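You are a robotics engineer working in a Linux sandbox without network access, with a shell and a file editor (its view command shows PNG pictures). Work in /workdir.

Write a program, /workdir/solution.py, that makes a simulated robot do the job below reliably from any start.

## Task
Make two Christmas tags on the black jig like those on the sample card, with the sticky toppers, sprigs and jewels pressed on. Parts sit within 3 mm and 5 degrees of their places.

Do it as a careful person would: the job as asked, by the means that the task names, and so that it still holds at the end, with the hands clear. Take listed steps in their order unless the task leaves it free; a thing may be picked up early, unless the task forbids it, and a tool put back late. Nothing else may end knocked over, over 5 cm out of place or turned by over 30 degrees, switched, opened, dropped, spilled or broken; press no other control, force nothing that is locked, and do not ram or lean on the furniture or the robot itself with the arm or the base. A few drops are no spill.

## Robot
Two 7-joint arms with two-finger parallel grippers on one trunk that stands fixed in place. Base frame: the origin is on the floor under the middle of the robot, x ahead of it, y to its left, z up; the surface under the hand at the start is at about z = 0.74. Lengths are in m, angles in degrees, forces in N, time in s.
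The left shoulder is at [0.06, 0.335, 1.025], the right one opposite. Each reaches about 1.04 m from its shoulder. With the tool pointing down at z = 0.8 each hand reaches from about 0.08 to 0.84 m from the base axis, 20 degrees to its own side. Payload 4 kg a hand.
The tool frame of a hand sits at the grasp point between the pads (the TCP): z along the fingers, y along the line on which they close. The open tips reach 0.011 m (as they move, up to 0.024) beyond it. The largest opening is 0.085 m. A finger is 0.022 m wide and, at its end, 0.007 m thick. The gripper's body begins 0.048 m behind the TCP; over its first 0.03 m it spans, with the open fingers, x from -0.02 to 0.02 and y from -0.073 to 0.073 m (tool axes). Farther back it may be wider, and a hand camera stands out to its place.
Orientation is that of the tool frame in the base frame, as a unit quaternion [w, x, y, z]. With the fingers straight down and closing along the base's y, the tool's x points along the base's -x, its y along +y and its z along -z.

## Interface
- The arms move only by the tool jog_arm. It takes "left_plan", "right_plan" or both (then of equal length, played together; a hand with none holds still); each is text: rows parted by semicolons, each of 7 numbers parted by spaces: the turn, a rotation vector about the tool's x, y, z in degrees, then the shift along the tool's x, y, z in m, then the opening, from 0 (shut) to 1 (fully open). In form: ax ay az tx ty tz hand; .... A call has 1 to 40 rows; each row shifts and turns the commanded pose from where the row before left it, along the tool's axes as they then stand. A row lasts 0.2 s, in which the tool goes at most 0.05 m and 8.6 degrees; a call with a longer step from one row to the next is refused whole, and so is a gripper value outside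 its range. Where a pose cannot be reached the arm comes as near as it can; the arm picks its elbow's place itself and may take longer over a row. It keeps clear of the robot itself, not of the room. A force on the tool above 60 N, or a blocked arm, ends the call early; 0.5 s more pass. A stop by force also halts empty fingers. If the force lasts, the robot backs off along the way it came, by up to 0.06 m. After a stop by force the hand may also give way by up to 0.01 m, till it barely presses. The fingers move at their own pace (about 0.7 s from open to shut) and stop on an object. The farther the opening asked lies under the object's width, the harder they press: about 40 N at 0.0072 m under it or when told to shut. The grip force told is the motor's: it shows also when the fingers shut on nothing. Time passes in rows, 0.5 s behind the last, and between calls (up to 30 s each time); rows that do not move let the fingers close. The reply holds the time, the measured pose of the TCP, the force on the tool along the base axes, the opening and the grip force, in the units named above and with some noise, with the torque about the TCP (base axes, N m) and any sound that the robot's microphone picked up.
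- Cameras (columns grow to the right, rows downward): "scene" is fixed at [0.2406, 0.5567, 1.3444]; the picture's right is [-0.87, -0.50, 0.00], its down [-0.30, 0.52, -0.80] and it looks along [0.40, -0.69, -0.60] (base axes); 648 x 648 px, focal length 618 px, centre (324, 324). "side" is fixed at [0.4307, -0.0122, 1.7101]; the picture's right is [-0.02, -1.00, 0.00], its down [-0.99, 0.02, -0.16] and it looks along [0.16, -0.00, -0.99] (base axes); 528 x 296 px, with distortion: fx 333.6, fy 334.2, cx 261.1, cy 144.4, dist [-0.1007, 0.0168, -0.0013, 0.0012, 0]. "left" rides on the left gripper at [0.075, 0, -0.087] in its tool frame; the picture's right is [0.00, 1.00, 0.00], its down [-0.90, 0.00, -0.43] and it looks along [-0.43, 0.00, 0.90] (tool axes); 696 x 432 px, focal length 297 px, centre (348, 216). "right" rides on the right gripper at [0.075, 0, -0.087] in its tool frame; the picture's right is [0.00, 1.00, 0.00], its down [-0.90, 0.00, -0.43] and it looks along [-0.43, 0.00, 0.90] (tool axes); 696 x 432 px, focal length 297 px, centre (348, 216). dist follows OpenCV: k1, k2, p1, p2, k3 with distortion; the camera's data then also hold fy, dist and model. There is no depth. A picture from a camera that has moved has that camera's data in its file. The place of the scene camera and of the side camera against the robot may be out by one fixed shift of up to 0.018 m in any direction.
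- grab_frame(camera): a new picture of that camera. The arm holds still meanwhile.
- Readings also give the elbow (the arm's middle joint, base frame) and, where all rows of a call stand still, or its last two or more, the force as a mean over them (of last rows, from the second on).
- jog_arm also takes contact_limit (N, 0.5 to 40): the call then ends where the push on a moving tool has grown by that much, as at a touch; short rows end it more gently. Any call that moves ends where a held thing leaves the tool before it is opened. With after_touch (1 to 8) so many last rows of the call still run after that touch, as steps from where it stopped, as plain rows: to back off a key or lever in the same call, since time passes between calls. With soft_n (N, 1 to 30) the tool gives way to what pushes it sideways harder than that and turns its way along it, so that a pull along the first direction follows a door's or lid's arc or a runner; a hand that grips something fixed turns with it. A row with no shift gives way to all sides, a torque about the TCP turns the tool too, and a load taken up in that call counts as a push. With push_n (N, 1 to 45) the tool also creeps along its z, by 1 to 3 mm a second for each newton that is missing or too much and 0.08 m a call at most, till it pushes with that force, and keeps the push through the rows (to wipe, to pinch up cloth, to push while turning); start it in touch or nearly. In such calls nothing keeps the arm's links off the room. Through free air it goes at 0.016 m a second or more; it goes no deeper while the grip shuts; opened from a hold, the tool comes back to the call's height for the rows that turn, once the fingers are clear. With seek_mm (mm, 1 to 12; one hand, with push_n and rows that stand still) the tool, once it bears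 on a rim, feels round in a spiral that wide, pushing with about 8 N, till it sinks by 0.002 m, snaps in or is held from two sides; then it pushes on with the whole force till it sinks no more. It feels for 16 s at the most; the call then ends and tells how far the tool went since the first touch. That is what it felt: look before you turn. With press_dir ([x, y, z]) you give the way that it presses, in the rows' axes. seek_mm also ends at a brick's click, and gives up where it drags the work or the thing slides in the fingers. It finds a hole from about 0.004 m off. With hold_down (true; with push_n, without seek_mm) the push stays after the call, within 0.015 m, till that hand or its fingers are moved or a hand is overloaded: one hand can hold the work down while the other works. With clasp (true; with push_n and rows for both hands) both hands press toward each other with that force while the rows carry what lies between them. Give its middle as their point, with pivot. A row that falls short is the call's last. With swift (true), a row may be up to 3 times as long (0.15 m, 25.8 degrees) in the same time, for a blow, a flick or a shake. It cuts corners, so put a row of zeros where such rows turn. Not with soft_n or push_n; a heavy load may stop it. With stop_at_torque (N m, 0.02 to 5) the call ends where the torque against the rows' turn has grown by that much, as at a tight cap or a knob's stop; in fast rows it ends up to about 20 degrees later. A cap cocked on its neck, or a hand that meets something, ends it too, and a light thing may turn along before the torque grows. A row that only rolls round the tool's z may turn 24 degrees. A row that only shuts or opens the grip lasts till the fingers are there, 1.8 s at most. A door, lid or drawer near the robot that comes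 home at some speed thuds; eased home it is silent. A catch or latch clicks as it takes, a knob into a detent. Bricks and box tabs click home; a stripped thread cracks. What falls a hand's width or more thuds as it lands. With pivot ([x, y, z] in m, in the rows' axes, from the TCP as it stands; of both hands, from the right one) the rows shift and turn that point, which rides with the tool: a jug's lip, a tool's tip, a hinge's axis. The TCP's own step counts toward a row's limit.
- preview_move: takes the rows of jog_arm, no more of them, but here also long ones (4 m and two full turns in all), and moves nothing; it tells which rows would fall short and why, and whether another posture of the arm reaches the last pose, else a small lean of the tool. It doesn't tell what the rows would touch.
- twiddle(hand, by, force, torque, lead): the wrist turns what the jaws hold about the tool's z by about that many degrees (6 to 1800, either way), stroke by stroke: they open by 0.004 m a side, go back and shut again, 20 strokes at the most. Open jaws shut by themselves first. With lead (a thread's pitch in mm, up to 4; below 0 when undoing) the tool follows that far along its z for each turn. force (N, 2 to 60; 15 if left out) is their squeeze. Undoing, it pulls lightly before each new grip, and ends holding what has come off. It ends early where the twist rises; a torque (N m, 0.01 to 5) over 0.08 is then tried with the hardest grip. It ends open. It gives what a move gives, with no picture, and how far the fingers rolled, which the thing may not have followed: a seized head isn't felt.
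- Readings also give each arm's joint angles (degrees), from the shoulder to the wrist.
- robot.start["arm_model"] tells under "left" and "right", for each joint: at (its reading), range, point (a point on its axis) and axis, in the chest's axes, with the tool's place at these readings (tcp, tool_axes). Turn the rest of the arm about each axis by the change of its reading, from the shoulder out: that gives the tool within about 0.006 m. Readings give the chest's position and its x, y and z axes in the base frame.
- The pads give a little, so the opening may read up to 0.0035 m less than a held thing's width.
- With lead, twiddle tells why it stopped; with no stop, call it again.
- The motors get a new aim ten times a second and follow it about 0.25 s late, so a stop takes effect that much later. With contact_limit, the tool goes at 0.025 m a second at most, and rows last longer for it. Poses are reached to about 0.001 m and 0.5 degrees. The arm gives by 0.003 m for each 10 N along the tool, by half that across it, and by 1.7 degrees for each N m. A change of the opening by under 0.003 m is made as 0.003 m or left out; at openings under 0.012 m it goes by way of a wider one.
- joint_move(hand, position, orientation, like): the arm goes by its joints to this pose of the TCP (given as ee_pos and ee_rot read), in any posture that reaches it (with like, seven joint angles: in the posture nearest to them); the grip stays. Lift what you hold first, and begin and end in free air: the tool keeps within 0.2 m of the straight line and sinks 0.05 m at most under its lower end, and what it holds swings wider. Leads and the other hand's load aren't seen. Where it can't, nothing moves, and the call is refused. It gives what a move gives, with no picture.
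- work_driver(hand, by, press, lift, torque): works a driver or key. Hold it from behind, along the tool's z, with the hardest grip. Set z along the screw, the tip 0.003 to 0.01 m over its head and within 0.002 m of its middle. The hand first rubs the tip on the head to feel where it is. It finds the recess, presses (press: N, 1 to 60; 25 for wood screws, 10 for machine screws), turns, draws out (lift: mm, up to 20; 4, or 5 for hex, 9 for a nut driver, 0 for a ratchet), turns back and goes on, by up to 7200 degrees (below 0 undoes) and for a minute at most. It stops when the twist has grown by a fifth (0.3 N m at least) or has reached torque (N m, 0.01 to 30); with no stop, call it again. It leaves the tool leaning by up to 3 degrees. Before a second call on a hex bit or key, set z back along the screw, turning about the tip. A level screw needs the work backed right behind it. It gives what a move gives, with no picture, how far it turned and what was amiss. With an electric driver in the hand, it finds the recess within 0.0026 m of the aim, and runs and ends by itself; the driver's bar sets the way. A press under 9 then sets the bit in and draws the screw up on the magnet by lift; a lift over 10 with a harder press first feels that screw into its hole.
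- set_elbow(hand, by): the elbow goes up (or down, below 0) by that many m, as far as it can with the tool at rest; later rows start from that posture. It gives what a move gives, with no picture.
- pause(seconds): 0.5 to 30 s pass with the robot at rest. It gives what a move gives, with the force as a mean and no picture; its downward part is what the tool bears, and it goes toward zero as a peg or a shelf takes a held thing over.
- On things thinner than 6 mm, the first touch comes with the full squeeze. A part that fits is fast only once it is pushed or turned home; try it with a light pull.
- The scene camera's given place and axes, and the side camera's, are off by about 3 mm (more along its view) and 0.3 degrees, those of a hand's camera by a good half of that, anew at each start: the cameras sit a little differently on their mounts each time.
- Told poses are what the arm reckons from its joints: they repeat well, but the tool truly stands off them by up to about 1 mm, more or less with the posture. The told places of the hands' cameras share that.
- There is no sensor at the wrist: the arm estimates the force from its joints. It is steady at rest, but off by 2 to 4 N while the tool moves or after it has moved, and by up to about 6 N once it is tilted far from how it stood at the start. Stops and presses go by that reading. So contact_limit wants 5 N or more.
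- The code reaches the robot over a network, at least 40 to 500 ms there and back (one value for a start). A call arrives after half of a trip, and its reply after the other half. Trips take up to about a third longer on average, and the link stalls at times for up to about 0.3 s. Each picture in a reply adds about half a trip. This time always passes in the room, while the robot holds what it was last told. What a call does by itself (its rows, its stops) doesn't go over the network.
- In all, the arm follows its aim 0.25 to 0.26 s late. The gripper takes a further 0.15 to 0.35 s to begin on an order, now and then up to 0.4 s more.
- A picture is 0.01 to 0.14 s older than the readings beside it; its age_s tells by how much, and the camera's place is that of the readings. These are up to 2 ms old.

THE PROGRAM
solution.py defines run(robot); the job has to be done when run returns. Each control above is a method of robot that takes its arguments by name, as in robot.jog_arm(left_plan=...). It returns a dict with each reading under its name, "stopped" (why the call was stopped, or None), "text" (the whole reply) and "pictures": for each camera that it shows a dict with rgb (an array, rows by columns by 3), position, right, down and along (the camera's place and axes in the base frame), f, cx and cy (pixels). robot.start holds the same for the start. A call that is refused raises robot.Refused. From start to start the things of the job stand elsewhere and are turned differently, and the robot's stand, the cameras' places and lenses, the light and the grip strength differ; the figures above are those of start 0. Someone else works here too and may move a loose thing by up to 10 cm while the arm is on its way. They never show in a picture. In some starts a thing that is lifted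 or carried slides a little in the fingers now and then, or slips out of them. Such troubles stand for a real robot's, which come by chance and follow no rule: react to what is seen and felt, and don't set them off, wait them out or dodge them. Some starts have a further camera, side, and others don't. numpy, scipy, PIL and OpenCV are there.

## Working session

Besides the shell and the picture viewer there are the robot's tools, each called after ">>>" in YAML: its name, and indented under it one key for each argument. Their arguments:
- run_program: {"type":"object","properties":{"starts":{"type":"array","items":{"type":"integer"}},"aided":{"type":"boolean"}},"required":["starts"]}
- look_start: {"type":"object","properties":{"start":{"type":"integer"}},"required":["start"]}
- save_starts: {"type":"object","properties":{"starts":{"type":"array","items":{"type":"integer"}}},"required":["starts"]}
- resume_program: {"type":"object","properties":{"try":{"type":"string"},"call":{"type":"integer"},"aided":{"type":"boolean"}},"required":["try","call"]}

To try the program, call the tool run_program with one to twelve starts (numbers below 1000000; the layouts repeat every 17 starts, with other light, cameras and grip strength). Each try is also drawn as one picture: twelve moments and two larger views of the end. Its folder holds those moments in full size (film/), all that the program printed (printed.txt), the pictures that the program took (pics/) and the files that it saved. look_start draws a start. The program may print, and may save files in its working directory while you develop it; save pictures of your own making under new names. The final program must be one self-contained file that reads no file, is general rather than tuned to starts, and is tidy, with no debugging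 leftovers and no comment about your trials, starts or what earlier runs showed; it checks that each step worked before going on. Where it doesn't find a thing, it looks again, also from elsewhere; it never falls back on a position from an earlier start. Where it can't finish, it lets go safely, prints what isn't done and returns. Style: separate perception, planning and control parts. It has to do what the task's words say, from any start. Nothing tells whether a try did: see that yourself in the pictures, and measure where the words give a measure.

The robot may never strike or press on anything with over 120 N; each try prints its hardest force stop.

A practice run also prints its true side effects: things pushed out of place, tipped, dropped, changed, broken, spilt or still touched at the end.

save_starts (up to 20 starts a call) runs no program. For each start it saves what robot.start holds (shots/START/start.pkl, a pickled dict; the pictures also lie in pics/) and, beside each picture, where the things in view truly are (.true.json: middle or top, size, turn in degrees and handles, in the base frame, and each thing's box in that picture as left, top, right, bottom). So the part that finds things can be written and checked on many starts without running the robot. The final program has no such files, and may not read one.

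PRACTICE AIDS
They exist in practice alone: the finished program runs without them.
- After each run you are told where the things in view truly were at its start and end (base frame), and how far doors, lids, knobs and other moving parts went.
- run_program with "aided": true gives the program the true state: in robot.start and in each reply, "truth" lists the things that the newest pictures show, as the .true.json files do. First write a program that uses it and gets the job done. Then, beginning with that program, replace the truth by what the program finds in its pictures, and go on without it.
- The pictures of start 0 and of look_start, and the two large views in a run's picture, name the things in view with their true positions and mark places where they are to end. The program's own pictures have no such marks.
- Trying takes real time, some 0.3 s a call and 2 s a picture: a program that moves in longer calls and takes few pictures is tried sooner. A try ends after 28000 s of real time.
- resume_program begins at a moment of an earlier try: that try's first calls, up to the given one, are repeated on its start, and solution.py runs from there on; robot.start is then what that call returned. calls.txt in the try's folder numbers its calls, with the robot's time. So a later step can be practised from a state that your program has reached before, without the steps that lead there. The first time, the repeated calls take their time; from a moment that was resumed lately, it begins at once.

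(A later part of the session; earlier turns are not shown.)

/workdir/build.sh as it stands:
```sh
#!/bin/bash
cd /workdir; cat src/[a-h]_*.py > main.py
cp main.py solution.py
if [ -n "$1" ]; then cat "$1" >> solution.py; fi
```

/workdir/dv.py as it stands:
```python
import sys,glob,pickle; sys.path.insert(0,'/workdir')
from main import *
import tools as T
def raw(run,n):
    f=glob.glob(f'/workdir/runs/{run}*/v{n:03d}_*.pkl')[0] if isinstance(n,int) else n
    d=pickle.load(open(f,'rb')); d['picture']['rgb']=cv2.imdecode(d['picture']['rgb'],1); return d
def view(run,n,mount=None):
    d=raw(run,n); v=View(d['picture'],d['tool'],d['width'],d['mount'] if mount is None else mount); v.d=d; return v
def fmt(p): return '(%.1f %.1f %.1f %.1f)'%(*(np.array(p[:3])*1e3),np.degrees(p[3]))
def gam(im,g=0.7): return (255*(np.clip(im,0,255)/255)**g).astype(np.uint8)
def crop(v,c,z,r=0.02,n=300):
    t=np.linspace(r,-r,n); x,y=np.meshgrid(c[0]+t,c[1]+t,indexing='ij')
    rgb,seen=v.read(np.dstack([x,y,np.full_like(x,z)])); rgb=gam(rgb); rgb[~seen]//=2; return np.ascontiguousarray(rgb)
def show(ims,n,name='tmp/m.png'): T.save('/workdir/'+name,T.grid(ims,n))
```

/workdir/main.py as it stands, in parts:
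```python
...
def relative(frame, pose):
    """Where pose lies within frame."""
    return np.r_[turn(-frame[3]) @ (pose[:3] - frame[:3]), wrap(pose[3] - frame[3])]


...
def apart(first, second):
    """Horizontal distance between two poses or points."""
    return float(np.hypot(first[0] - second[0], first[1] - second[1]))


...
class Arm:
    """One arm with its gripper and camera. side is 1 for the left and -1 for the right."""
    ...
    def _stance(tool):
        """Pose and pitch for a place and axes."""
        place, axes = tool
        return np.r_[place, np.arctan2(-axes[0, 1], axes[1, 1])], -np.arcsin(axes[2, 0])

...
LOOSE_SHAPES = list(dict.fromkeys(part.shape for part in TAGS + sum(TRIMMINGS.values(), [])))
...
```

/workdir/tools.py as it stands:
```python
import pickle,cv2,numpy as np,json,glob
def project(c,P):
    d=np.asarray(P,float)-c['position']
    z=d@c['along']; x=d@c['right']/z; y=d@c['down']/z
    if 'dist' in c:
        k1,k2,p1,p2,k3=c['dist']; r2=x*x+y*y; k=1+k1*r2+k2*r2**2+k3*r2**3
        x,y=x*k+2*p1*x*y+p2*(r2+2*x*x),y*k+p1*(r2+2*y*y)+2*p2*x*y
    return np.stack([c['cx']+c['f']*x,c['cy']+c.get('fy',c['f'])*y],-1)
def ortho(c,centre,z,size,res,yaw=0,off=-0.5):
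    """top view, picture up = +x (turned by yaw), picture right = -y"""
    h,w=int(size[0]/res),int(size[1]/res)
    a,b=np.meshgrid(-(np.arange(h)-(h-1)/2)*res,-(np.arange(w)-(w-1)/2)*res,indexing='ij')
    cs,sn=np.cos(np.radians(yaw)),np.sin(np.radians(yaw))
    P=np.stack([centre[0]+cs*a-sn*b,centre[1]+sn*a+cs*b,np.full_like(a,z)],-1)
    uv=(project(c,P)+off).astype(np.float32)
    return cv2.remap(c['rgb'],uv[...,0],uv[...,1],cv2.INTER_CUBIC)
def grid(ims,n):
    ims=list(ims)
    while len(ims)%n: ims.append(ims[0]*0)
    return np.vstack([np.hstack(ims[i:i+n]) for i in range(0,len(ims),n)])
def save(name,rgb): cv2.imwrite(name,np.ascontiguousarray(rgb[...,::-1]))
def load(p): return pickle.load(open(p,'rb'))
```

```bash
cd /workdir && cat >> dv.py <<'E'

NAMES={'berry sprig': 'berry', 'fir sprig': 'fir sprig', 'white topper': 'white joy', 'gold topper': 'gold joy', 'silver jewel': 'silver jewel', 'gold jewel': 'gold jewel', 'rainbow tag': 'thick rainbow', 'burgundy tag': 'thick burgundy'}
SH={s.name:s for s in LOOSE_SHAPES}
def files(run,who=''): return sorted(glob.glob(f'/workdir/runs/{run}*/v???_{who}*.pkl'))
def shape_of(d): return SH[d['task'].split(' on ')[0]]
def trues(d,shape):
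    return [(np.r_[t['centre'][:2],t['centre'][2]-shape.height/2,np.radians(t['yaw']+90)],t) for t in d['truth'] or [] if NAMES[shape.name] in t['name']]
def nearest(d,shape,p):
    c=trues(d,shape); return min(c,key=lambda t:apart(t[0],p)) if c else (None,None)
E
./build.sh; cat > tmp/h1.py <<'E'
from dv import *
for f in files(sys.argv[1],'sight_in'):
    d=pickle.load(open(f,'rb')); s=shape_of(d); P,R=d['tool']; p,t=nearest(d,s,P)
    pose,pitch=Arm._stance(d['tool'])
    print(f[14:-18],s.name[:10],None if p is None else (fmt(relative(pose,p)),t['tilt']),'w %.1f'%(d['width']*1e3))
E
./py tmp/h1.py 009_start2; grep -B3 -A4 "left the tool" runs/009_start2/log.txt | tail -9 | cut -c1-130;  awk '$2>108 && $2<125' runs/009_start2/log.txt | cut -c1-130
```

```text
009_start2/v016 burgundy t ('(-0.2 0.4 -19.4 0.2)', 0) w 58.1
009_start2/v029 burgundy t ('(0.0 0.0 -19.1 0.1)', 3) w 58.1
009_start2/v042 rainbow ta ('(0.2 -1.1 -16.6 0.5)', 0) w 58.1
009_start2/v047 berry spri ('(2.0 -0.3 -25.3 -90.0)', 0) w 15.1
009_start2/v048 berry spri ('(1.9 0.3 -24.2 -90.4)', 0) w 15.1
009_start2/v053 fir sprig ('(-0.8 -0.5 -23.6 0.4)', 0) w 33.6
009_start2/v054 fir sprig ('(-0.0 -1.0 -23.8 0.4)', 0) w 33.6
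009_start2/v059 white topp ('(-9.7 3.1 -22.9 0.5)', 0) w 40.3
009_start2/v060 white topp ('(-9.7 3.8 -22.9 -0.1)', 0) w 40.3
009_start2/v064 white topp ('(-10.1 2.7 -23.6 1.0)', 0) w 40.3
009_start2/v065 white topp ('(-10.0 3.2 -23.7 1.0)', 0) w 40.3
--
301 635.6 left 2 {} [0.579, 0.0696, 0.8058] F [-0.9, -0.3, -0.3] w 0.0192 0.1 j [10.0, 55.3, -33.9, 73.5, 31.8, 60.8, 123.0] 
302 637.4 left 5 {'contact_limit': 6.0} [0.5789, 0.0698, 0.7873] F [-0.2, -1.2, -0.1] w 0.0192 0.0 j [10.2, 56.8, -33.3, 74.1, 32.
303 638.9 left 1 {} [0.579, 0.0698, 0.7878] F [-0.2, -1.2, -0.2] w 0.0115 19.1 j [10.1, 56.7, -33.3, 74.2, 32.5, 58.7, 122.5] 
304 642.5 left 18 {} [0.5458, -0.0393, 0.8033] F [0.6, 0.5, -0.2] w 0.0065 0.1 j [33.3, 54.5, -8.3, 66.1, 7.9, 60.2, 23.1] stopped
305 643.9 left 1 {} [0.5457, -0.0392, 0.8031] F [0.1, 0.5, -0.4] w 0.0185 0.1 j [33.4, 54.5, -8.2, 66.1, 7.9, 60.3, 23.0] 
306 645.3 left 3 {} [0.5453, -0.0396, 0.8261] F [-0.4, 0.6, -0.2] w 0.0185 0.1 j [33.4, 52.9, -8.4, 65.0, 7.7, 62.9, 23.1] 
307 647.1 left 5 {} [0.546, -0.0395, 0.8909] F [-1.2, -0.5, -0.3] w 0.0852 0.0 j [30.5, 49.4, -15.0, 60.7, 12.0, 71.3, 45.7] 
309 656.2 left 6 {} [0.4792, -0.1482, 0.8269] F [0.2, 0.0, -0.7] w 0.0852 0.0 j [42.3, 56.8, -15.6, 57.5, 14.4, 67.2, 42.0] 
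45 109.6 right 4 {} [0.7159, -0.295, 0.7997] F [0.7, 0.0, 0.0] w 0.0653 0.1 j [-8.2, 64.4, -31.5, 51.3, 29.9, 70.7, 162.9] 
47 112.0 right 2 {} [0.716, -0.2948, 0.7998] F [0.7, 0.0, 0.0] w 0.0653 0.1 j [-8.2, 64.4, -31.6, 51.3, 29.9, 70.7, 162.9] 
48 113.1 right 2 {} [0.7175, -0.2952, 0.7991] F [-0.2, -0.5, -0.4] w 0.0653 0.1 j [-8.1, 64.6, -31.5, 50.8, 29.9, 70.9, 163.0] 
49 115.1 right 6 {'contact_limit': 6.0} [0.717, -0.2957, 0.7786] F [1.1, 0.0, 1.8] w 0.0653 0.0 j [-8.2, 66.0, -31.1, 51.8, 30.4, 
50 116.3 right 2 {} [0.7168, -0.2945, 0.779] F [0.2, -1.1, 1.5] w 0.0653 0.0 j [-8.1, 66.0, -31.2, 51.8, 30.5, 68.7, 163.0] 
51 117.8 right 1 {} [0.7167, -0.2945, 0.779] F [0.2, -1.0, 1.6] w 0.0581 17.1 j [-8.1, 66.0, -31.2, 51.8, 30.5, 68.7, 163.0] 
52 121.5 right 15 {} [0.5752, -0.1164, 0.7855] F [0.6, -1.1, 0.5] w 0.0581 17.5 j [6.1, 53.8, -30.6, 80.1, 30.0, 54.6, 135.7] 
54 123.6 right 3 {} [0.5796, -0.1176, 0.7814] F [1.5, -0.6, 1.6] w 0.0581 17.2 j [6.1, 54.5, -30.4, 79.4, 30.2, 54.5, 136.0] 
55 124.8 right 2 {} [0.5794, -0.1174, 0.7811] F [1.4, -0.8, 1.4] w 0.0581 17.2 j [6.1, 54.6, -30.4, 79.4, 30.2, 54.5, 136.0] 
```

```bash
cd /workdir && cat > tmp/h2.py <<'E'
from dv import *
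for run,n in (('009_start2',64),('009_start3',172)):
    d=raw(run,n); print(run,n,[(t['name'],t['centre'],t['foot_top_z'],t['tilt']) for t in d['truth'] if 'rainbow tag' in t['name'] or 'white' in t['name'] or 'silver' in t['name']])
E
./py tmp/h2.py; for s in 1 3 4; do ./py tmp/h1.py 009_start$s; done; grep -v "approach\|  tri" runs/009_start1/printed.txt | sed -n '14,200p' | grep -v "track.*tag rel" | cut -c1-150 | head -70
```

```text
009_start2 64 [('thick rainbow tag', [0.574, -0.032, 0.757], [0.756, 0.758], 0), ('white joy topper', [0.57, -0.032, 0.771], [0.769, 0.774], 0), ('silver jewel', [0.579, 0.069, 0.765], [0.762, 0.769], 0)]
009_start3 172 [('thick rainbow tag', [0.624, 0.068, 0.757], [0.756, 0.758], 0), ('white joy topper', [0.621, 0.068, 0.761], [0.758, 0.763], 0), ('silver jewel', [0.593, 0.05, 0.772], [0.769, 0.775], 0)]
009_start1/v016 burgundy t ('(1.1 -0.4 -16.1 0.1)', 0) w 58.1
009_start1/v021 rainbow ta ('(0.3 -1.2 -16.3 -0.2)', 0) w 58.1
009_start1/v026 gold toppe ('(-9.0 2.8 -23.4 1.6)', 0) w 40.8
009_start1/v027 gold toppe ('(-9.4 2.0 -23.2 1.6)', 0) w 40.8
009_start1/v032 berry spri ('(1.8 -0.1 -23.7 -89.7)', 0) w 15.1
009_start1/v033 berry spri ('(1.0 0.5 -23.4 -90.2)', 0) w 15.1
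009_start1/v038 fir sprig ('(-0.1 -1.0 -23.8 -0.1)', 0) w 33.6
009_start1/v039 fir sprig ('(-0.7 -0.4 -24.2 -0.1)', 0) w 33.6
009_start1/v044 white topp ('(-10.3 2.9 -22.9 0.3)', 0) w 40.3
009_start1/v045 white topp ('(-10.1 2.9 -22.7 0.3)', 0) w 40.3
009_start1/v050 gold jewel ('(-0.9 -0.4 -24.9 -7.5)', 0) w 12.0
009_start1/v051 gold jewel ('(-0.3 -1.1 -24.0 -7.5)', 0) w 12.0
009_start1/v056 gold jewel ('(2.4 -1.0 -24.2 -8.1)', 0) w 12.0
009_start1/v057 gold jewel ('(2.2 -0.8 -23.7 -8.2)', 0) w 12.0
009_start1/v062 gold jewel ('(3.1 -0.8 -25.2 10.4)', 1) w 11.5
009_start1/v063 gold jewel ('(2.9 -0.6 -24.7 9.9)', 1) w 11.5
009_start1/v090 silver jew ('(1.7 0.4 -24.9 -18.3)', 0) w 11.5
009_start1/v091 silver jew ('(1.0 0.2 -25.2 -18.3)', 0) w 11.5
009_start1/v092 silver jew ('(0.7 0.5 -25.1 -18.3)', 0) w 11.5
009_start3/v016 burgundy t ('(2.4 0.9 -16.1 -0.1)', 0) w 58.1
009_start3/v021 rainbow ta ('(0.0 0.6 -16.9 -0.1)', 0) w 58.1
009_start3/v026 gold toppe ('(-10.8 3.8 -23.6 0.7)', 0) w 40.8
009_start3/v027 gold toppe ('(-10.5 3.9 -23.2 0.7)', 0) w 40.8
009_start3/v032 berry spri ('(1.9 -0.2 -23.7 -90.4)', 0) w 15.3
009_start3/v033 berry spri ('(1.9 0.5 -24.8 -90.4)', 0) w 15.3
009_start3/v038 fir sprig ('(2.2 -0.5 -24.9 -0.6)', 0) w 33.7
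009_start3/v039 fir sprig ('(2.2 -0.2 -25.1 -0.6)', 0) w 33.7
009_start3/v044 white topp ('(-9.7 4.1 -22.4 0.0)', 0) w 40.5
009_start3/v045 white topp ('(-9.6 4.2 -23.1 -0.1)', 0) w 40.5
009_start3/v050 gold jewel ('(1.4 -0.8 -26.2 9.8)', 0) w 11.6
009_start3/v054 gold jewel ('(7.5 0.9 -25.7 -17.0)', 0) w 11.6
009_start3/v055 gold jewel ('(0.3 -0.3 -29.4 -123.4)', 0) w 11.6
009_start3/v062 gold jewel ('(3.6 0.6 -24.2 -7.9)', 0) w 11.9
009_start3/v068 gold jewel ('(0.2 -0.8 -25.2 -109.7)', 0) w 11.6
009_start3/v165 silver jew ('(0.5 0.5 -25.0 18.3)', 0) w 11.6
009_start3/v166 silver jew ('(0.5 0.3 -24.6 18.3)', 0) w 11.6
009_start3/v172 silver jew ('(1.1 0.4 -25.2 4.4)', 0) w 11.9
009_start3/v173 silver jew ('(0.5 -0.1 -24.7 4.9)', 0) w 11.9
009_start4/v017 burgundy t ('(-0.1 0.1 -15.7 -0.0)', 1) w 57.6
009_start4/v022 rainbow ta ('(-0.2 -0.3 -16.0 0.0)', 1) w 58.0
009_start4/v027 gold toppe ('(-8.7 3.2 -23.6 1.8)', 0) w 40.9
009_start4/v028 gold toppe ('(-8.8 3.0 -23.2 1.8)', 0) w 40.9
009_start4/v033 berry spri ('(2.1 0.2 -24.6 -89.2)', 0) w 15.1
009_start4/v034 berry spri ('(2.1 0.0 -24.5 -88.6)', 0) w 15.1
009_start4/v039 fir sprig ('(1.5 -0.2 -25.0 -0.4)', 0) w 33.7
009_start4/v040 fir sprig ('(2.2 -0.2 -24.9 0.1)', 0) w 33.7
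009_start4/v045 white topp ('(-9.2 4.0 -23.8 -0.2)', 0) w 40.3
009_start4/v046 white topp ('(-8.9 4.1 -23.9 -0.6)', 0) w 40.3
009_start4/v378 silver jew ('(-0.3 -0.4 -24.1 -17.8)', 0) w 11.5
009_start4/v379 silver jew ('(-0.3 -0.3 -24.8 -17.7)', 0) w 11.5
sample v12 [('rainbow tag', '(0.0 43.0 16.0 0.0)'), ('berry sprig', '(-41.0 8.3 2.0 -0.1)'), ('fir sprig', '(30.4 3.2 2.0 8.0)'), ('white topper', '(-
== burgundy tag (625.2 -17.1 756.0 0.3) t 88.0 cpu 12
   grasp True want 58.0 got 58.1 force 19.0 at (717.8 -195.1 778.4 9.3) j [0.5, 68.9, -35.3, 46.6, 34.7, 72.2, 162.7]
      touch at 775.0 (to 766.4) (624.3 -16.6 775.0 0.3) [-0.9, -1.2, 1.0]
      touch at 774.7 (to 766.4) (624.6 -16.1 774.7 0.1) [-0.3, -1.5, 0.1]
      touch at 773.0 (to 766.4) (624.3 -17.6 773.0 0.6) [-1.0, -1.8, 0.9]
== rainbow tag (624.7 68.9 756.0 0.3) t 141.5 cpu 18
   grasp True want 58.0 got 58.1 force 19.0 at (688.1 243.5 778.4 0.2) j [-5.7, 63.2, -33.0, 59.9, 32.3, 64.9, 154.2]
      touch at 772.5 (to 766.4) (625.0 68.7 772.5 0.2) [1.0, -0.3, 1.1]
== gold topper on the burgundy tag (621.0 -17.1 758.0 -0.8) t 178.3 cpu 23
   grasp True want 39.5 got 40.8 force 19.7 at (575.1 -188.4 785.7 7.8) j [-5.6, 53.5, -37.8, 86.2, 37.9, 53.2, 143.9]
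      track v26 gold topper rel (0.2 0.5 0.0 0.0) abs (622.0 -16.7 769.0 -1.1) q 0.67 TRUE [0.623, -0.018] z0 0.769 yaw 0.0 tilt 0
      track v27 gold topper rel (-0.4 -0.1 0.0 0.0) abs (620.9 -17.1 760.8 -1.1) q 0.67 TRUE [0.622, -0.019] z0 0.761 yaw 0.0 tilt 0
      touch at 781.1 (to 775.7) (631.6 -21.2 781.1 -1.6) [0.6, -0.9, 0.6]
      track v28 gold topper rel (0.4 0.3 0.0 -0.4) abs (621.5 -16.9 758.0 -1.2) q 0.83 TRUE [0.622, -0.018] z0 0.758 yaw 0.0 tilt 0
      touch at 786.6 (to 781.4) (623.5 -17.0 786.6 0.1) [-1.4, -0.6, 1.7]
   push 18.9 N z 786.4
== berry sprig on the rainbow tag (583.0 77.1 758.0 -0.1) t 220.8 cpu 30
   grasp True want 15.2 got 15.1 force 17.6 at (669.0 168.3 786.7 90.6) j [8.2, 58.9, -15.5, 61.0, 15.3, 61.9, 65.6]
      track v32 berry sprig rel (-0.0 0.6 0.0 0.2) abs (581.2 78.3 768.5 -0.2) q 0.60 TRUE [0.581, 0.078] z0 0.769 yaw 0.0 tilt 0
      track v33 berry sprig rel (0.1 0.2 0.0 -0.2) abs (583.8 78.3 761.2 0.0) q 0.59 TRUE [0.583, 0.077] z0 0.762 yaw 0.0 tilt 0
      touch at 782.5 (to 776.7) (583.4 74.0 782.5 89.7) [0.8, -0.9, 1.4]
      track v34 berry sprig rel (-0.3 -0.7 0.0 -0.2) abs (582.9 76.1 758.0 -0.2) q 0.94 TRUE [0.583, 0.076] z0 0.758 yaw 0.0 tilt 0
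      touch at 786.7 (to 781.0) (582.7 75.6 786.7 0.2) [0.6, -1.9, 1.2]
   push 18.2 N z 786.3
== fir sprig on the rainbow tag (654.5 71.9 758.0 8.2) t 269.1 cpu 37
   grasp True want 32.8 got 33.6 force 19.6 at (724.1 172.0 786.3 0.7) j [4.0, 69.6, -32.4, 41.3, 31.2, 75.1, 153.8]
      track v38 fir sprig rel (0.6 -0.2 0.0 0.0) abs (654.9 71.9 769.0 8.2) q 0.79 TRUE [0.655, 0.071] z0 0.769 yaw 8.0 tilt 0
      track v39 fir sprig rel (-0.6 0.1 0.0 0.0) abs (653.9 71.4 761.4 8.2) q 0.82 TRUE [0.654, 0.071] z0 0.761 yaw 8.0 tilt 0
      touch at 782.1 (to 776.3) (655.3 72.0 782.1 8.1) [0.7, -0.2, 1.0]
      track v40 fir sprig rel (0.7 0.0 0.0 -0.2) abs (655.1 72.2 758.0 7.8) q 0.90 TRUE [0.655, 0.071] z0 0.758 yaw 8.0 tilt 0
      touch at 786.8 (to 781.0) (655.7 71.7 786.8 0.3) [0.5, -1.0, 2.0]
   push 18.1 N z 786.4
== white topper on the rainbow tag (619.6 68.8 758.0 0.0) t 310.9 cpu 43
   grasp True want 40.1 got 40.3 force 19.3 at (548.5 205.4 785.1 0.2) j [-6.6, 49.8, -34.9, 93.0, 35.4, 48.5, 137.1]
      track v44 white topper rel (-0.0 0.1 0.0 0.2) abs (620.0 68.9 769.1 0.0) q 0.50 TRUE [0.62, 0.068] z0 0.769 yaw 0.0 tilt 0
      track v45 white topper rel (0.1 -0.3 0.0 -0.2) abs (619.9 68.6 760.9 -0.2) q 0.52 TRUE [0.62, 0.068] z0 0.761 yaw 0.0 tilt 0
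      touch at 781.4 (to 775.1) (630.4 64.6 781.4 -0.3) [0.8, -1.5, 0.4]
      track v46 white topper rel (-0.0 -0.9 0.0 -0.1) abs (619.5 68.7 758.0 0.1) q 0.89 TRUE [0.62, 0.068] z0 0.758 yaw 0.0 tilt 0
      touch at 786.9 (to 781.4) (620.8 70.2 786.9 0.0) [-0.1, -0.5, 2.1]
   push 17.8 N z 786.6
== gold jewel on the burgundy tag (584.3 -11.8 758.0 0.5) t 350.0 cpu 50
   grasp True want 11.9 got 12.0 force 17.4 at (632.9 -134.5 786.7 17.1) j [1.3, 61.1, -39.1, 67.5, 37.6, 63.8, 155.4]
      track v50 gold jewel rel (-0.6 1.2 0.0 0.0) abs (582.7 -9.5 769.9 0.7) q 0.68 TRUE [0.583, -0.011] z0 0.77 yaw 2.0 tilt 0
      track v51 gold jewel rel (0.4 -0.7 0.0 0.0) abs (584.4 -12.6 761.0 0.7) q 0.89 TRUE [0.585, -0.014] z0 0.761 yaw 2.0 tilt 0
      touch at 782.4 (to 776.7) (585.6 -11.1 782.4 9.5) [-1.2, -0.8, 0.1]
      track v52 gold jewel rel (0.0 0.6 0.0 0.0) abs (584.0 -11.2 758.0 0.1) q 0.89 TRUE [0.584, -0.012] z0 0.758 yaw 1.0 tilt 0
      touch at 788.2 (to 782.5) (583.4 -11.2 788.2 0.0) [-1.6, -1.5, 0.2]
   push 17.6 N z 787.8
== gold jewel on the burgundy tag (596.2 -34.9 758.0 0.1) t 400.0 cpu 57
   grasp True want 11.9 got 12.0 force 17.5 at (684.7 -127.0 786.0 17.2) j [5.4, 66.4, -35.8, 51.6, 34.5, 70.5, 162.9]
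      track v56 gold jewel rel (-0.2 0.8 0.0 0.0) abs (595.5 -35.0 770.0 0.1) q 0.65 TRUE [0.596, -0.037] z0 0.77 yaw 1.0 tilt 0
      track v57 gold jewel rel (-0.0 -1.5 0.0 0.0) abs (596.7 -35.7 761.4 0.3) q 0.69 TRUE [0.597, -0.036] z0 0.761 yaw 1.0 tilt 0
      touch at 782.5 (to 776.0) (593.7 -34.8 782.5 8.6) [-1.5, -1.0, 0.9]
      track v58 gold jewel rel (-0.2 0.6 0.0 0.0) abs (596.1 -34.1 758.0 0.1) q 0.98 TRUE [0.597, -0.035] z0 0.758 yaw -1.0 tilt 0
      touch at 788.2 (to 782.5) (596.2 -34.1 788.2 0.1) [-0.9, -1.6, 0.4]
   push 17.7 N z 787.8
== gold jewel on the burgundy tag (656.4 -3.5 758.0 0.1) t 442.2 cpu 64
   grasp True want 11.9 got 11.5 force 17.3 at (738.8 -118.2 787.2 -0.5) j [10.6, 70.4, -27.5, 37.3, 28.5, 72.8, 151.6]
      track v62 gold jewel rel (-0.2 0.4 0.0 0.0) abs (656.0 -3.3 768.7 0.4) q 0.74 TRUE [0.657, -0.005] z0 0.769 yaw 2.0 tilt 1
      track v63 gold jewel rel (-0.2 -0.0 0.0 0.0) abs (655.9 -3.5 761.2 -0.2) q 0.75 TRUE [0.657, -0.005] z0 0.761 yaw 1.0 tilt 1
      touch at 783.1 (to 777.2) (654.7 -3.5 783.1 -8.4) [-0.7, -1.3, 0.5]
      track v64 gold jewel rel (0.7 0.2 0.0 0.0) abs (656.8 -3.6 758.0 -0.1) q 0.86 TRUE [0.657, -0.005] z0 0.758 yaw 2.0 tilt 0
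      touch at 788.0 (to 782.5) (656.6 -3.6 788.0 -0.3) [-1.8, -1.8, 0.9]
   push 18.3 N z 787.0
== silver jewel on the rainbow tag (593.1 51.6 758.0 0.2) t 484.3 cpu 71
silver jewel on the rainbow tag: the left arm did not get there (None)
      touch at 782.6 (to 769.4) (665.4 420.2 782.6 18.3) [0.6, 0.1, 2.0]
      touch at 782.6 (to 758.4) (665.3 420.1 782.6 18.3) [0.4, -0.9, 1.8]
silver jewel on the rainbow tag: the fingers met something on the way down
```

```bash
cd /workdir && grep -A14 "^== silver" runs/009_start1/printed.txt | cut -c1-200; awk '$2>484 && $2<520' runs/009_start1/log.txt | cut -c1-150; cat > tmp/c5.py <<'E'
from dv import *
ims=[gam(raw('009_start1',n)['picture']['rgb']) for n in (65,66,67,68)]+[gam(raw('009_start2',n)['picture']['rgb']) for n in (70,71)]
show(ims,2)
E
./py tmp/c5.py
```

```text
== silver jewel on the rainbow tag (593.1 51.6 758.0 0.2) t 484.3 cpu 71
   approach v67 (576.3 321.3 762.0 0.4) -> None TRUE [0.614, 0.169] z0 0.762 yaw 0.0 tilt 0
      tri (667.4 421.0 741.2 0.4) q ['0.39', '0.51']
   approach v69 (659.2 404.1 762.0 0.4) -> None TRUE [0.614, 0.169] z0 0.762 yaw 0.0 tilt 0
silver jewel on the rainbow tag: the left arm did not get there (None)
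      tri (584.1 340.3 738.2 0.4) q ['0.47', '0.45']
   approach v72 (571.1 334.7 762.0 0.4) -> None TRUE [0.614, 0.169] z0 0.762 yaw 0.0 tilt 0
      tri (667.4 421.1 741.7 0.4) q ['0.41', '0.73']
   approach v74 (659.0 403.7 762.0 0.4) -> ('(667.4 421.1 741.7 0.4)', 'grip', '(1.2 -1.6 24.7 126.0)', 'pitch 0 spin 252', 'off', '(-0.6 -0.4 0.0 0.0)') TRUE [0.614, 0.169] z0 0.762 yaw 0.0 tilt 0
      touch at 782.6 (to 769.4) (665.4 420.2 782.6 18.3) [0.6, 0.1, 2.0]
      touch at 782.6 (to 758.4) (665.3 420.1 782.6 18.3) [0.4, -0.9, 1.8]
silver jewel on the rainbow tag: the fingers met something on the way down
      tri (656.0 423.9 749.8 0.4) q ['0.23', '0.00']
   approach v77 (660.0 414.9 762.0 0.4) -> None TRUE [0.614, 0.169] z0 0.762 yaw 0.0 tilt 0
      tri (650.7 421.2 741.4 0.4) q ['0.44', '0.31']
288 484.3 right 4 {} [0.656, -0.0037, 0.7956] F [-1.7, -1.7, -0.7] w 0.0 27.6 j [20.3, 67.6, -27.7, 42.5, 26.4, 74.2, 140.3] 
289 485.4 right 3 {} [0.6563, -0.0038, 0.8251] F [-2.0, -1.6, -0.6] w 0.0 27.6 j [20.5, 65.9, -28.0, 40.6, 25.9, 77.6, 140.9] 
290 489.4 right 17 {} [0.4217, -0.3804, 1.0013] F [-2.1, -1.2, -1.1] w 0.0 27.2 j [-30.1, 12.3, -26.8, 102.7, 6.3, 66.1, 141.4] 
291 492.5 left 12 {} [0.665, 0.2156, 0.8927] F [1.2, -0.6, 0.6] w 0.0847 0.0 j [2.4, 50.4, -19.0, 59.1, 15.2, 72.5, 70.8] 
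293 501.7 left 10 {} [0.5579, 0.3726, 0.8298] F [0.8, -0.4, -1.4] w 0.0847 0.0 j [-26.9, 45.2, -36.7, 92.2, 32.0, 53.2, 140.5] 
295 503.7 left 4 {} [0.5759, 0.3203, 0.8099] F [-0.2, -0.8, 0.4] w 0.0187 0.0 j [-19.2, 48.4, -35.1, 89.5, 33.0, 52.6, 134.4] 
297 510.2 left 3 {} [0.5756, 0.3205, 0.828] F [0.6, -0.6, 0.1] w 0.0187 0.1 j [-19.8, 46.8, -36.1, 88.8, 31.9, 54.8, 135.2] 
298 512.2 left 7 {} [0.6413, 0.4557, 0.8305] F [0.3, -0.7, -1.1] w 0.0852 0.1 j [-29.1, 55.2, -36.2, 69.3, 32.4, 65.1, 153.3] 
300 513.7 left 4 {} [0.6586, 0.4031, 0.8106] F [0.1, -0.7, 0.5] w 0.0185 0.1 j [-22.9, 57.5, -35.1, 67.8, 32.9, 64.0, 148.2] 
```

View /workdir/tmp/m.png

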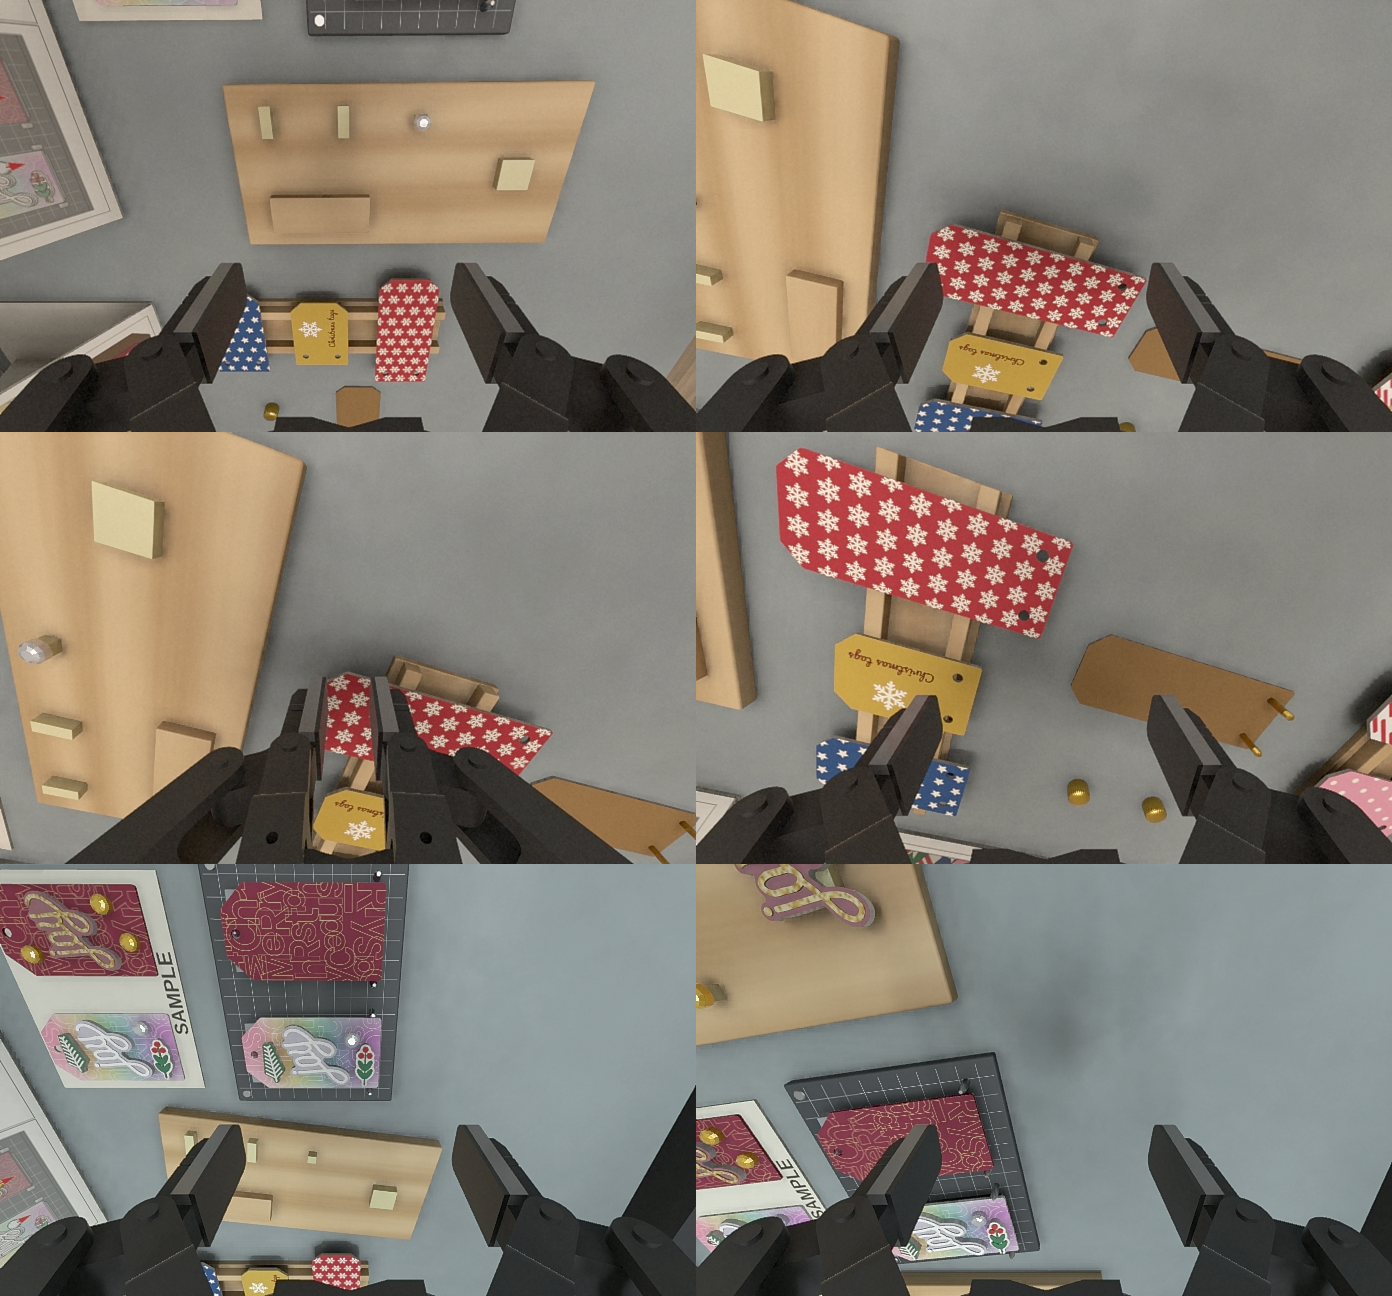

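```bash
cd /workdir && ls && wc -l src/*.py dev.py dv.py && cat build.sh && cat src/a_head.py src/b_perception.py
```

```text
ba.py
build.sh
dev.py
dv.py
explore_lib.py
main.py
pics
py
runs
shots
solution.py
src
start0
tmp
tools.py
   98 src/a_head.py
  132 src/b_perception.py
  435 src/c_models.py
  166 src/d_planning.py
  184 src/e_control.py
  352 src/f_job.py
   72 dev.py
   23 dv.py
 1462 total
#!/bin/bash
cd /workdir; cat src/[a-h]_*.py > main.py
cp main.py solution.py
if [ -n "$1" ]; then cat "$1" >> solution.py; fi
"""Make two Christmas tags on the jig, like those on the sample card.

The hand cameras find the jig, the sample and the loose parts by matching drawings of them.
The places of the trimmings are read off the sample. The tags go on the jig's pins, then the
sprigs, toppers and jewels are set on them and pressed down, as the leaflet shows.

A pose of a flat thing is [x, y, z of its underside, yaw in radians] in the base frame.
A thing's own x runs toward the tag's hole. Drawings are in mm, all else is in m.
"""
import itertools
from dataclasses import dataclass

import cv2
import numpy as np
from scipy import ndimage
from scipy.interpolate import CubicSpline
from scipy.spatial import cKDTree
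from scipy.spatial.transform import Rotation

MM = 0.001
UP = np.array([0.0, 0.0, 1.0])

# The arms and grippers.
SHOULDER = np.array([0.06, 0.335, 1.025])
WRIST_TO_TCP = 0.3095
WRIST_REACH = 0.721
ELBOW_OUT = [-45, 28, -62, 98, 25, 75, 125]
ARM_GIVE = 0.35 * MM  # for each newton along the tool
SQUEEZE = 4.5 * MM
MAX_OPENING = 85 * MM
FINGER_HALF_WIDTH = 11 * MM
FINGER_THICKNESS = 7.5 * MM

# Each hand's heights are shifted so that the table lies at TABLE. The others count from there.
TABLE = 0.74
CARD_TOP = 2 * MM
PAD_TOP = 16 * MM
PEDESTAL_TOP = 22 * MM

# The jig: two pads, each with a pin for the tag's hole and two guide pins (x, y, radius).
PAD_OFFSET = 43 * MM
PAD_PINS = MM * np.array([(45, 0, 2.3), (-47, 32.2, 2.5), (-47, -32.2, 2.5)])

PLACE_TOLERANCE = 3 * MM
TURN_TOLERANCE = np.radians(5)


class Trouble(Exception):
    """A step did not work."""


# --------------------------------------------------------------------------------------
# Geometry
# --------------------------------------------------------------------------------------

def wrap(angle):
    return (angle + np.pi) % (2 * np.pi) - np.pi


def turn(yaw):
    cos, sin = np.cos(yaw), np.sin(yaw)
    return np.array([[cos, -sin, 0], [sin, cos, 0], [0, 0, 1]])


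def compose(frame, local):
    """The pose that lies at local within frame."""
    return np.r_[frame[:3] + turn(frame[3]) @ np.asarray(local[:3], float), wrap(frame[3] + local[3])]


def relative(frame, pose):
    """Where pose lies within frame."""
    return np.r_[turn(-frame[3]) @ (pose[:3] - frame[:3]), wrap(pose[3] - frame[3])]


def inverse(pose):
    return relative(pose, np.zeros(4))


def spread(poses, points):
    """Points (n, 3) of a thing, for each of its poses (k, 4), in the base frame: (k, n, 3)."""
    poses = np.atleast_2d(poses)[:, None, :]
    cos, sin = np.cos(poses[..., 3]), np.sin(poses[..., 3])
    x, y, z = points.T
    return np.stack([poses[..., 0] + cos * x - sin * y, poses[..., 1] + sin * x + cos * y,
                     poses[..., 2] + z], axis=-1)


def apart(first, second):
    """Horizontal distance between two poses or points."""
    return float(np.hypot(first[0] - second[0], first[1] - second[1]))


def tip_reach(opening):
    """How far the fingertips stand out beyond the TCP."""
    return MM * np.interp(opening / MM, [0, 12, 22, 35, 50, 58, 70, 85],
                          [24.0, 24.2, 23.9, 23.2, 21.0, 19.4, 16.3, 10.7])


# --------------------------------------------------------------------------------------
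# Perception: pictures
# --------------------------------------------------------------------------------------

class View:
    """A picture from a hand camera that can be read at points in space."""

    def __init__(self, picture, tool, opening, mount_error):
        """tool is the TCP's place and axes; mount_error is the camera's offset from its told place, in tool axes."""
        self.tool = tool
        self.axes = np.array([picture["right"], picture["down"], picture["along"]], float)
        self.told_origin = np.array(picture["position"], float)
        self.mount_error = mount_error
        self.focal = picture["f"]
        self.centre = np.array([picture["cx"], picture["cy"]]) - 0.5
        rgb = cv2.GaussianBlur(picture["rgb"].astype(np.float32), (0, 0), 0.6)
        self.image = np.dstack([rgb, self._past_the_gripper(rgb.shape[:2], opening)])

    @property
    def origin(self):
        return self.told_origin + self.tool[1] @ self.mount_error

    def _pixels(self, points):
        local = (points - self.origin) @ self.axes.T
        return local[..., :2] / np.maximum(local[..., 2:], 1e-3) * self.focal + self.centre

    def _past_the_gripper(self, shape, opening):
        """1 where the picture shows the room, 0 where it shows the gripper."""
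        gap, tip = opening / 2 - 0.5 * MM, tip_reach(opening)
        blocks = [((-0.02, 0.02), (-0.04, 0.04), (-0.07, -0.055))]
        for side in (-1, 1):
            blocks += [((-0.0115, 0.0115), (side * gap, side * (gap + 0.009)), (tip - 0.04, tip)),
                       ((-0.009, 0.009), (side * gap, side * (gap + 0.015)), (tip - 0.04, tip - 0.006)),
                       ((-0.015, 0.016), (side * (gap + 0.001), side * (gap + 0.018)), (-0.06, tip - 0.036)),
                       ((-0.02, 0.021), (side * (gap + 0.002), side * (gap + 0.036)), (-0.06, tip - 0.049))]
        mask = np.ones(shape, np.float32)
        for block in blocks:
            corners = np.array(list(itertools.product(*block))) @ self.tool[1].T + self.tool[0]
            cv2.fillConvexPoly(mask, cv2.convexHull(self._pixels(corners).round().astype(np.int32)), 0)
        return mask

    def read(self, points):
        """Colours at an array of points (rows, columns, 3), and which of them are in sight."""
        pixels = self._pixels(points).astype(np.float32)
        values = cv2.remap(self.image, pixels[..., 0], pixels[..., 1], cv2.INTER_LINEAR)
        return values[..., :3], values[..., 3] > 0.99

    def from_above(self, middle, radius, z, step):
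        """The level z round middle as a map: its points, colours and which are in sight."""
        ticks = np.arange(-radius, radius, step)
        x, y = np.meshgrid(middle[0] + ticks, middle[1] + ticks, indexing="ij")
        points = np.dstack([x, y, np.full_like(x, z)])
        return (points, *self.read(points))


def chroma(rgb):
    """Colour without brightness."""
    return (rgb + 4) / (rgb + 4).sum(axis=-1, keepdims=True)


def contrast(first, second):
    """How much two colours differ: 0 for not at all, toward 1 for a strong edge."""
    step = np.linalg.norm(first - second, axis=-1) / ((first + second).mean(axis=-1) / 2 + 40)
    return step / (step + 0.25)


def colour_contrast(first, second):
    """Like contrast, but a change of hue counts for much more than one of brightness."""
    hue = np.linalg.norm(chroma(first) - chroma(second), axis=-1) / 0.04
    brightness = np.log((first.sum(axis=-1) + 30) / (second.sum(axis=-1) + 30)) / 0.35
    step = np.hypot(hue, brightness)
    return step / (step + 1.5)


def weighted_mean(values, weights):
    return (values * weights).sum(axis=1) / np.maximum(weights.sum(axis=1), 1e-6)


class Drawing:
    """A small top view of a thing, in mm about its middle."""
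    STEP = 0.125

    def __init__(self, half_size):
        self.half = int(half_size / self.STEP)
        self.rgb = np.zeros((2 * self.half + 1, 2 * self.half + 1, 3), np.uint8)

    @property
    def mask(self):
        return self.rgb.any(axis=2)

    def _cells(self, points):
        return (np.array(points, float)[:, ::-1] / self.STEP + self.half).round().astype(np.int32)

    def polygon(self, colour, corners):
        cv2.fillPoly(self.rgb, [self._cells(corners)], colour)

    def box(self, colour, x, y, half_x, half_y):
        self.polygon(colour, [(x + a * half_x, y + b * half_y) for a, b in ((1, 1), (1, -1), (-1, -1), (-1, 1))])

    def stroke(self, colour, width, points):
        """A smooth line through points; a single point gives a dot."""
        points = np.array(points, float)
        if len(points) > 2:
            along = np.r_[0, np.cumsum(np.linalg.norm(np.diff(points, axis=0), axis=1) ** 0.5)]
            points = CubicSpline(along, points, bc_type="natural")(np.linspace(0, along[-1], 200))
        cells = self._cells(np.vstack([points, points[-1:]]))
        cv2.polylines(self.rgb, [cells], False, colour, int(width / self.STEP))

    def backing(self, colour, border, rounding=2.0):
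        """Lay a sheet under what is drawn, cut out with this border."""
        grown = ndimage.distance_transform_edt(~self.mask) * self.STEP < border + rounding
        sheet = ndimage.distance_transform_edt(ndimage.binary_fill_holes(grown)) * self.STEP > rounding
        self.rgb[sheet & ~self.mask] = colour

    def outline(self):
        """Points along the outer edge, in m."""
        contours, _ = cv2.findContours(self.mask.astype(np.uint8), cv2.RETR_EXTERNAL, cv2.CHAIN_APPROX_NONE)
        return (max(contours, key=len)[::4, 0, ::-1] - self.half) * self.STEP * MM

    def render(self, step, yaw=0.0):
        """Colours and mask on a grid of this step (m), for the thing turned by yaw."""
        shrink = self.STEP * MM / step
        size = 2 * int(self.half * shrink / 2) * 2 + 1
        layers = np.dstack([self.rgb, self.mask]).astype(np.float32)
        layers = cv2.resize(layers, (2 * size, 2 * size), interpolation=cv2.INTER_AREA)
        scale = shrink * len(self.rgb) / (2 * size)
        matrix = cv2.getRotationMatrix2D((size - 0.5, size - 0.5), np.degrees(yaw), scale)
        matrix[:, 2] += (size - 1) / 2 - (size - 0.5)
        layers = cv2.warpAffine(layers, matrix, (size, size))
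        return layers[..., :3] / np.maximum(layers[..., 3:], 1e-3), layers[..., 3] > 0.8
```

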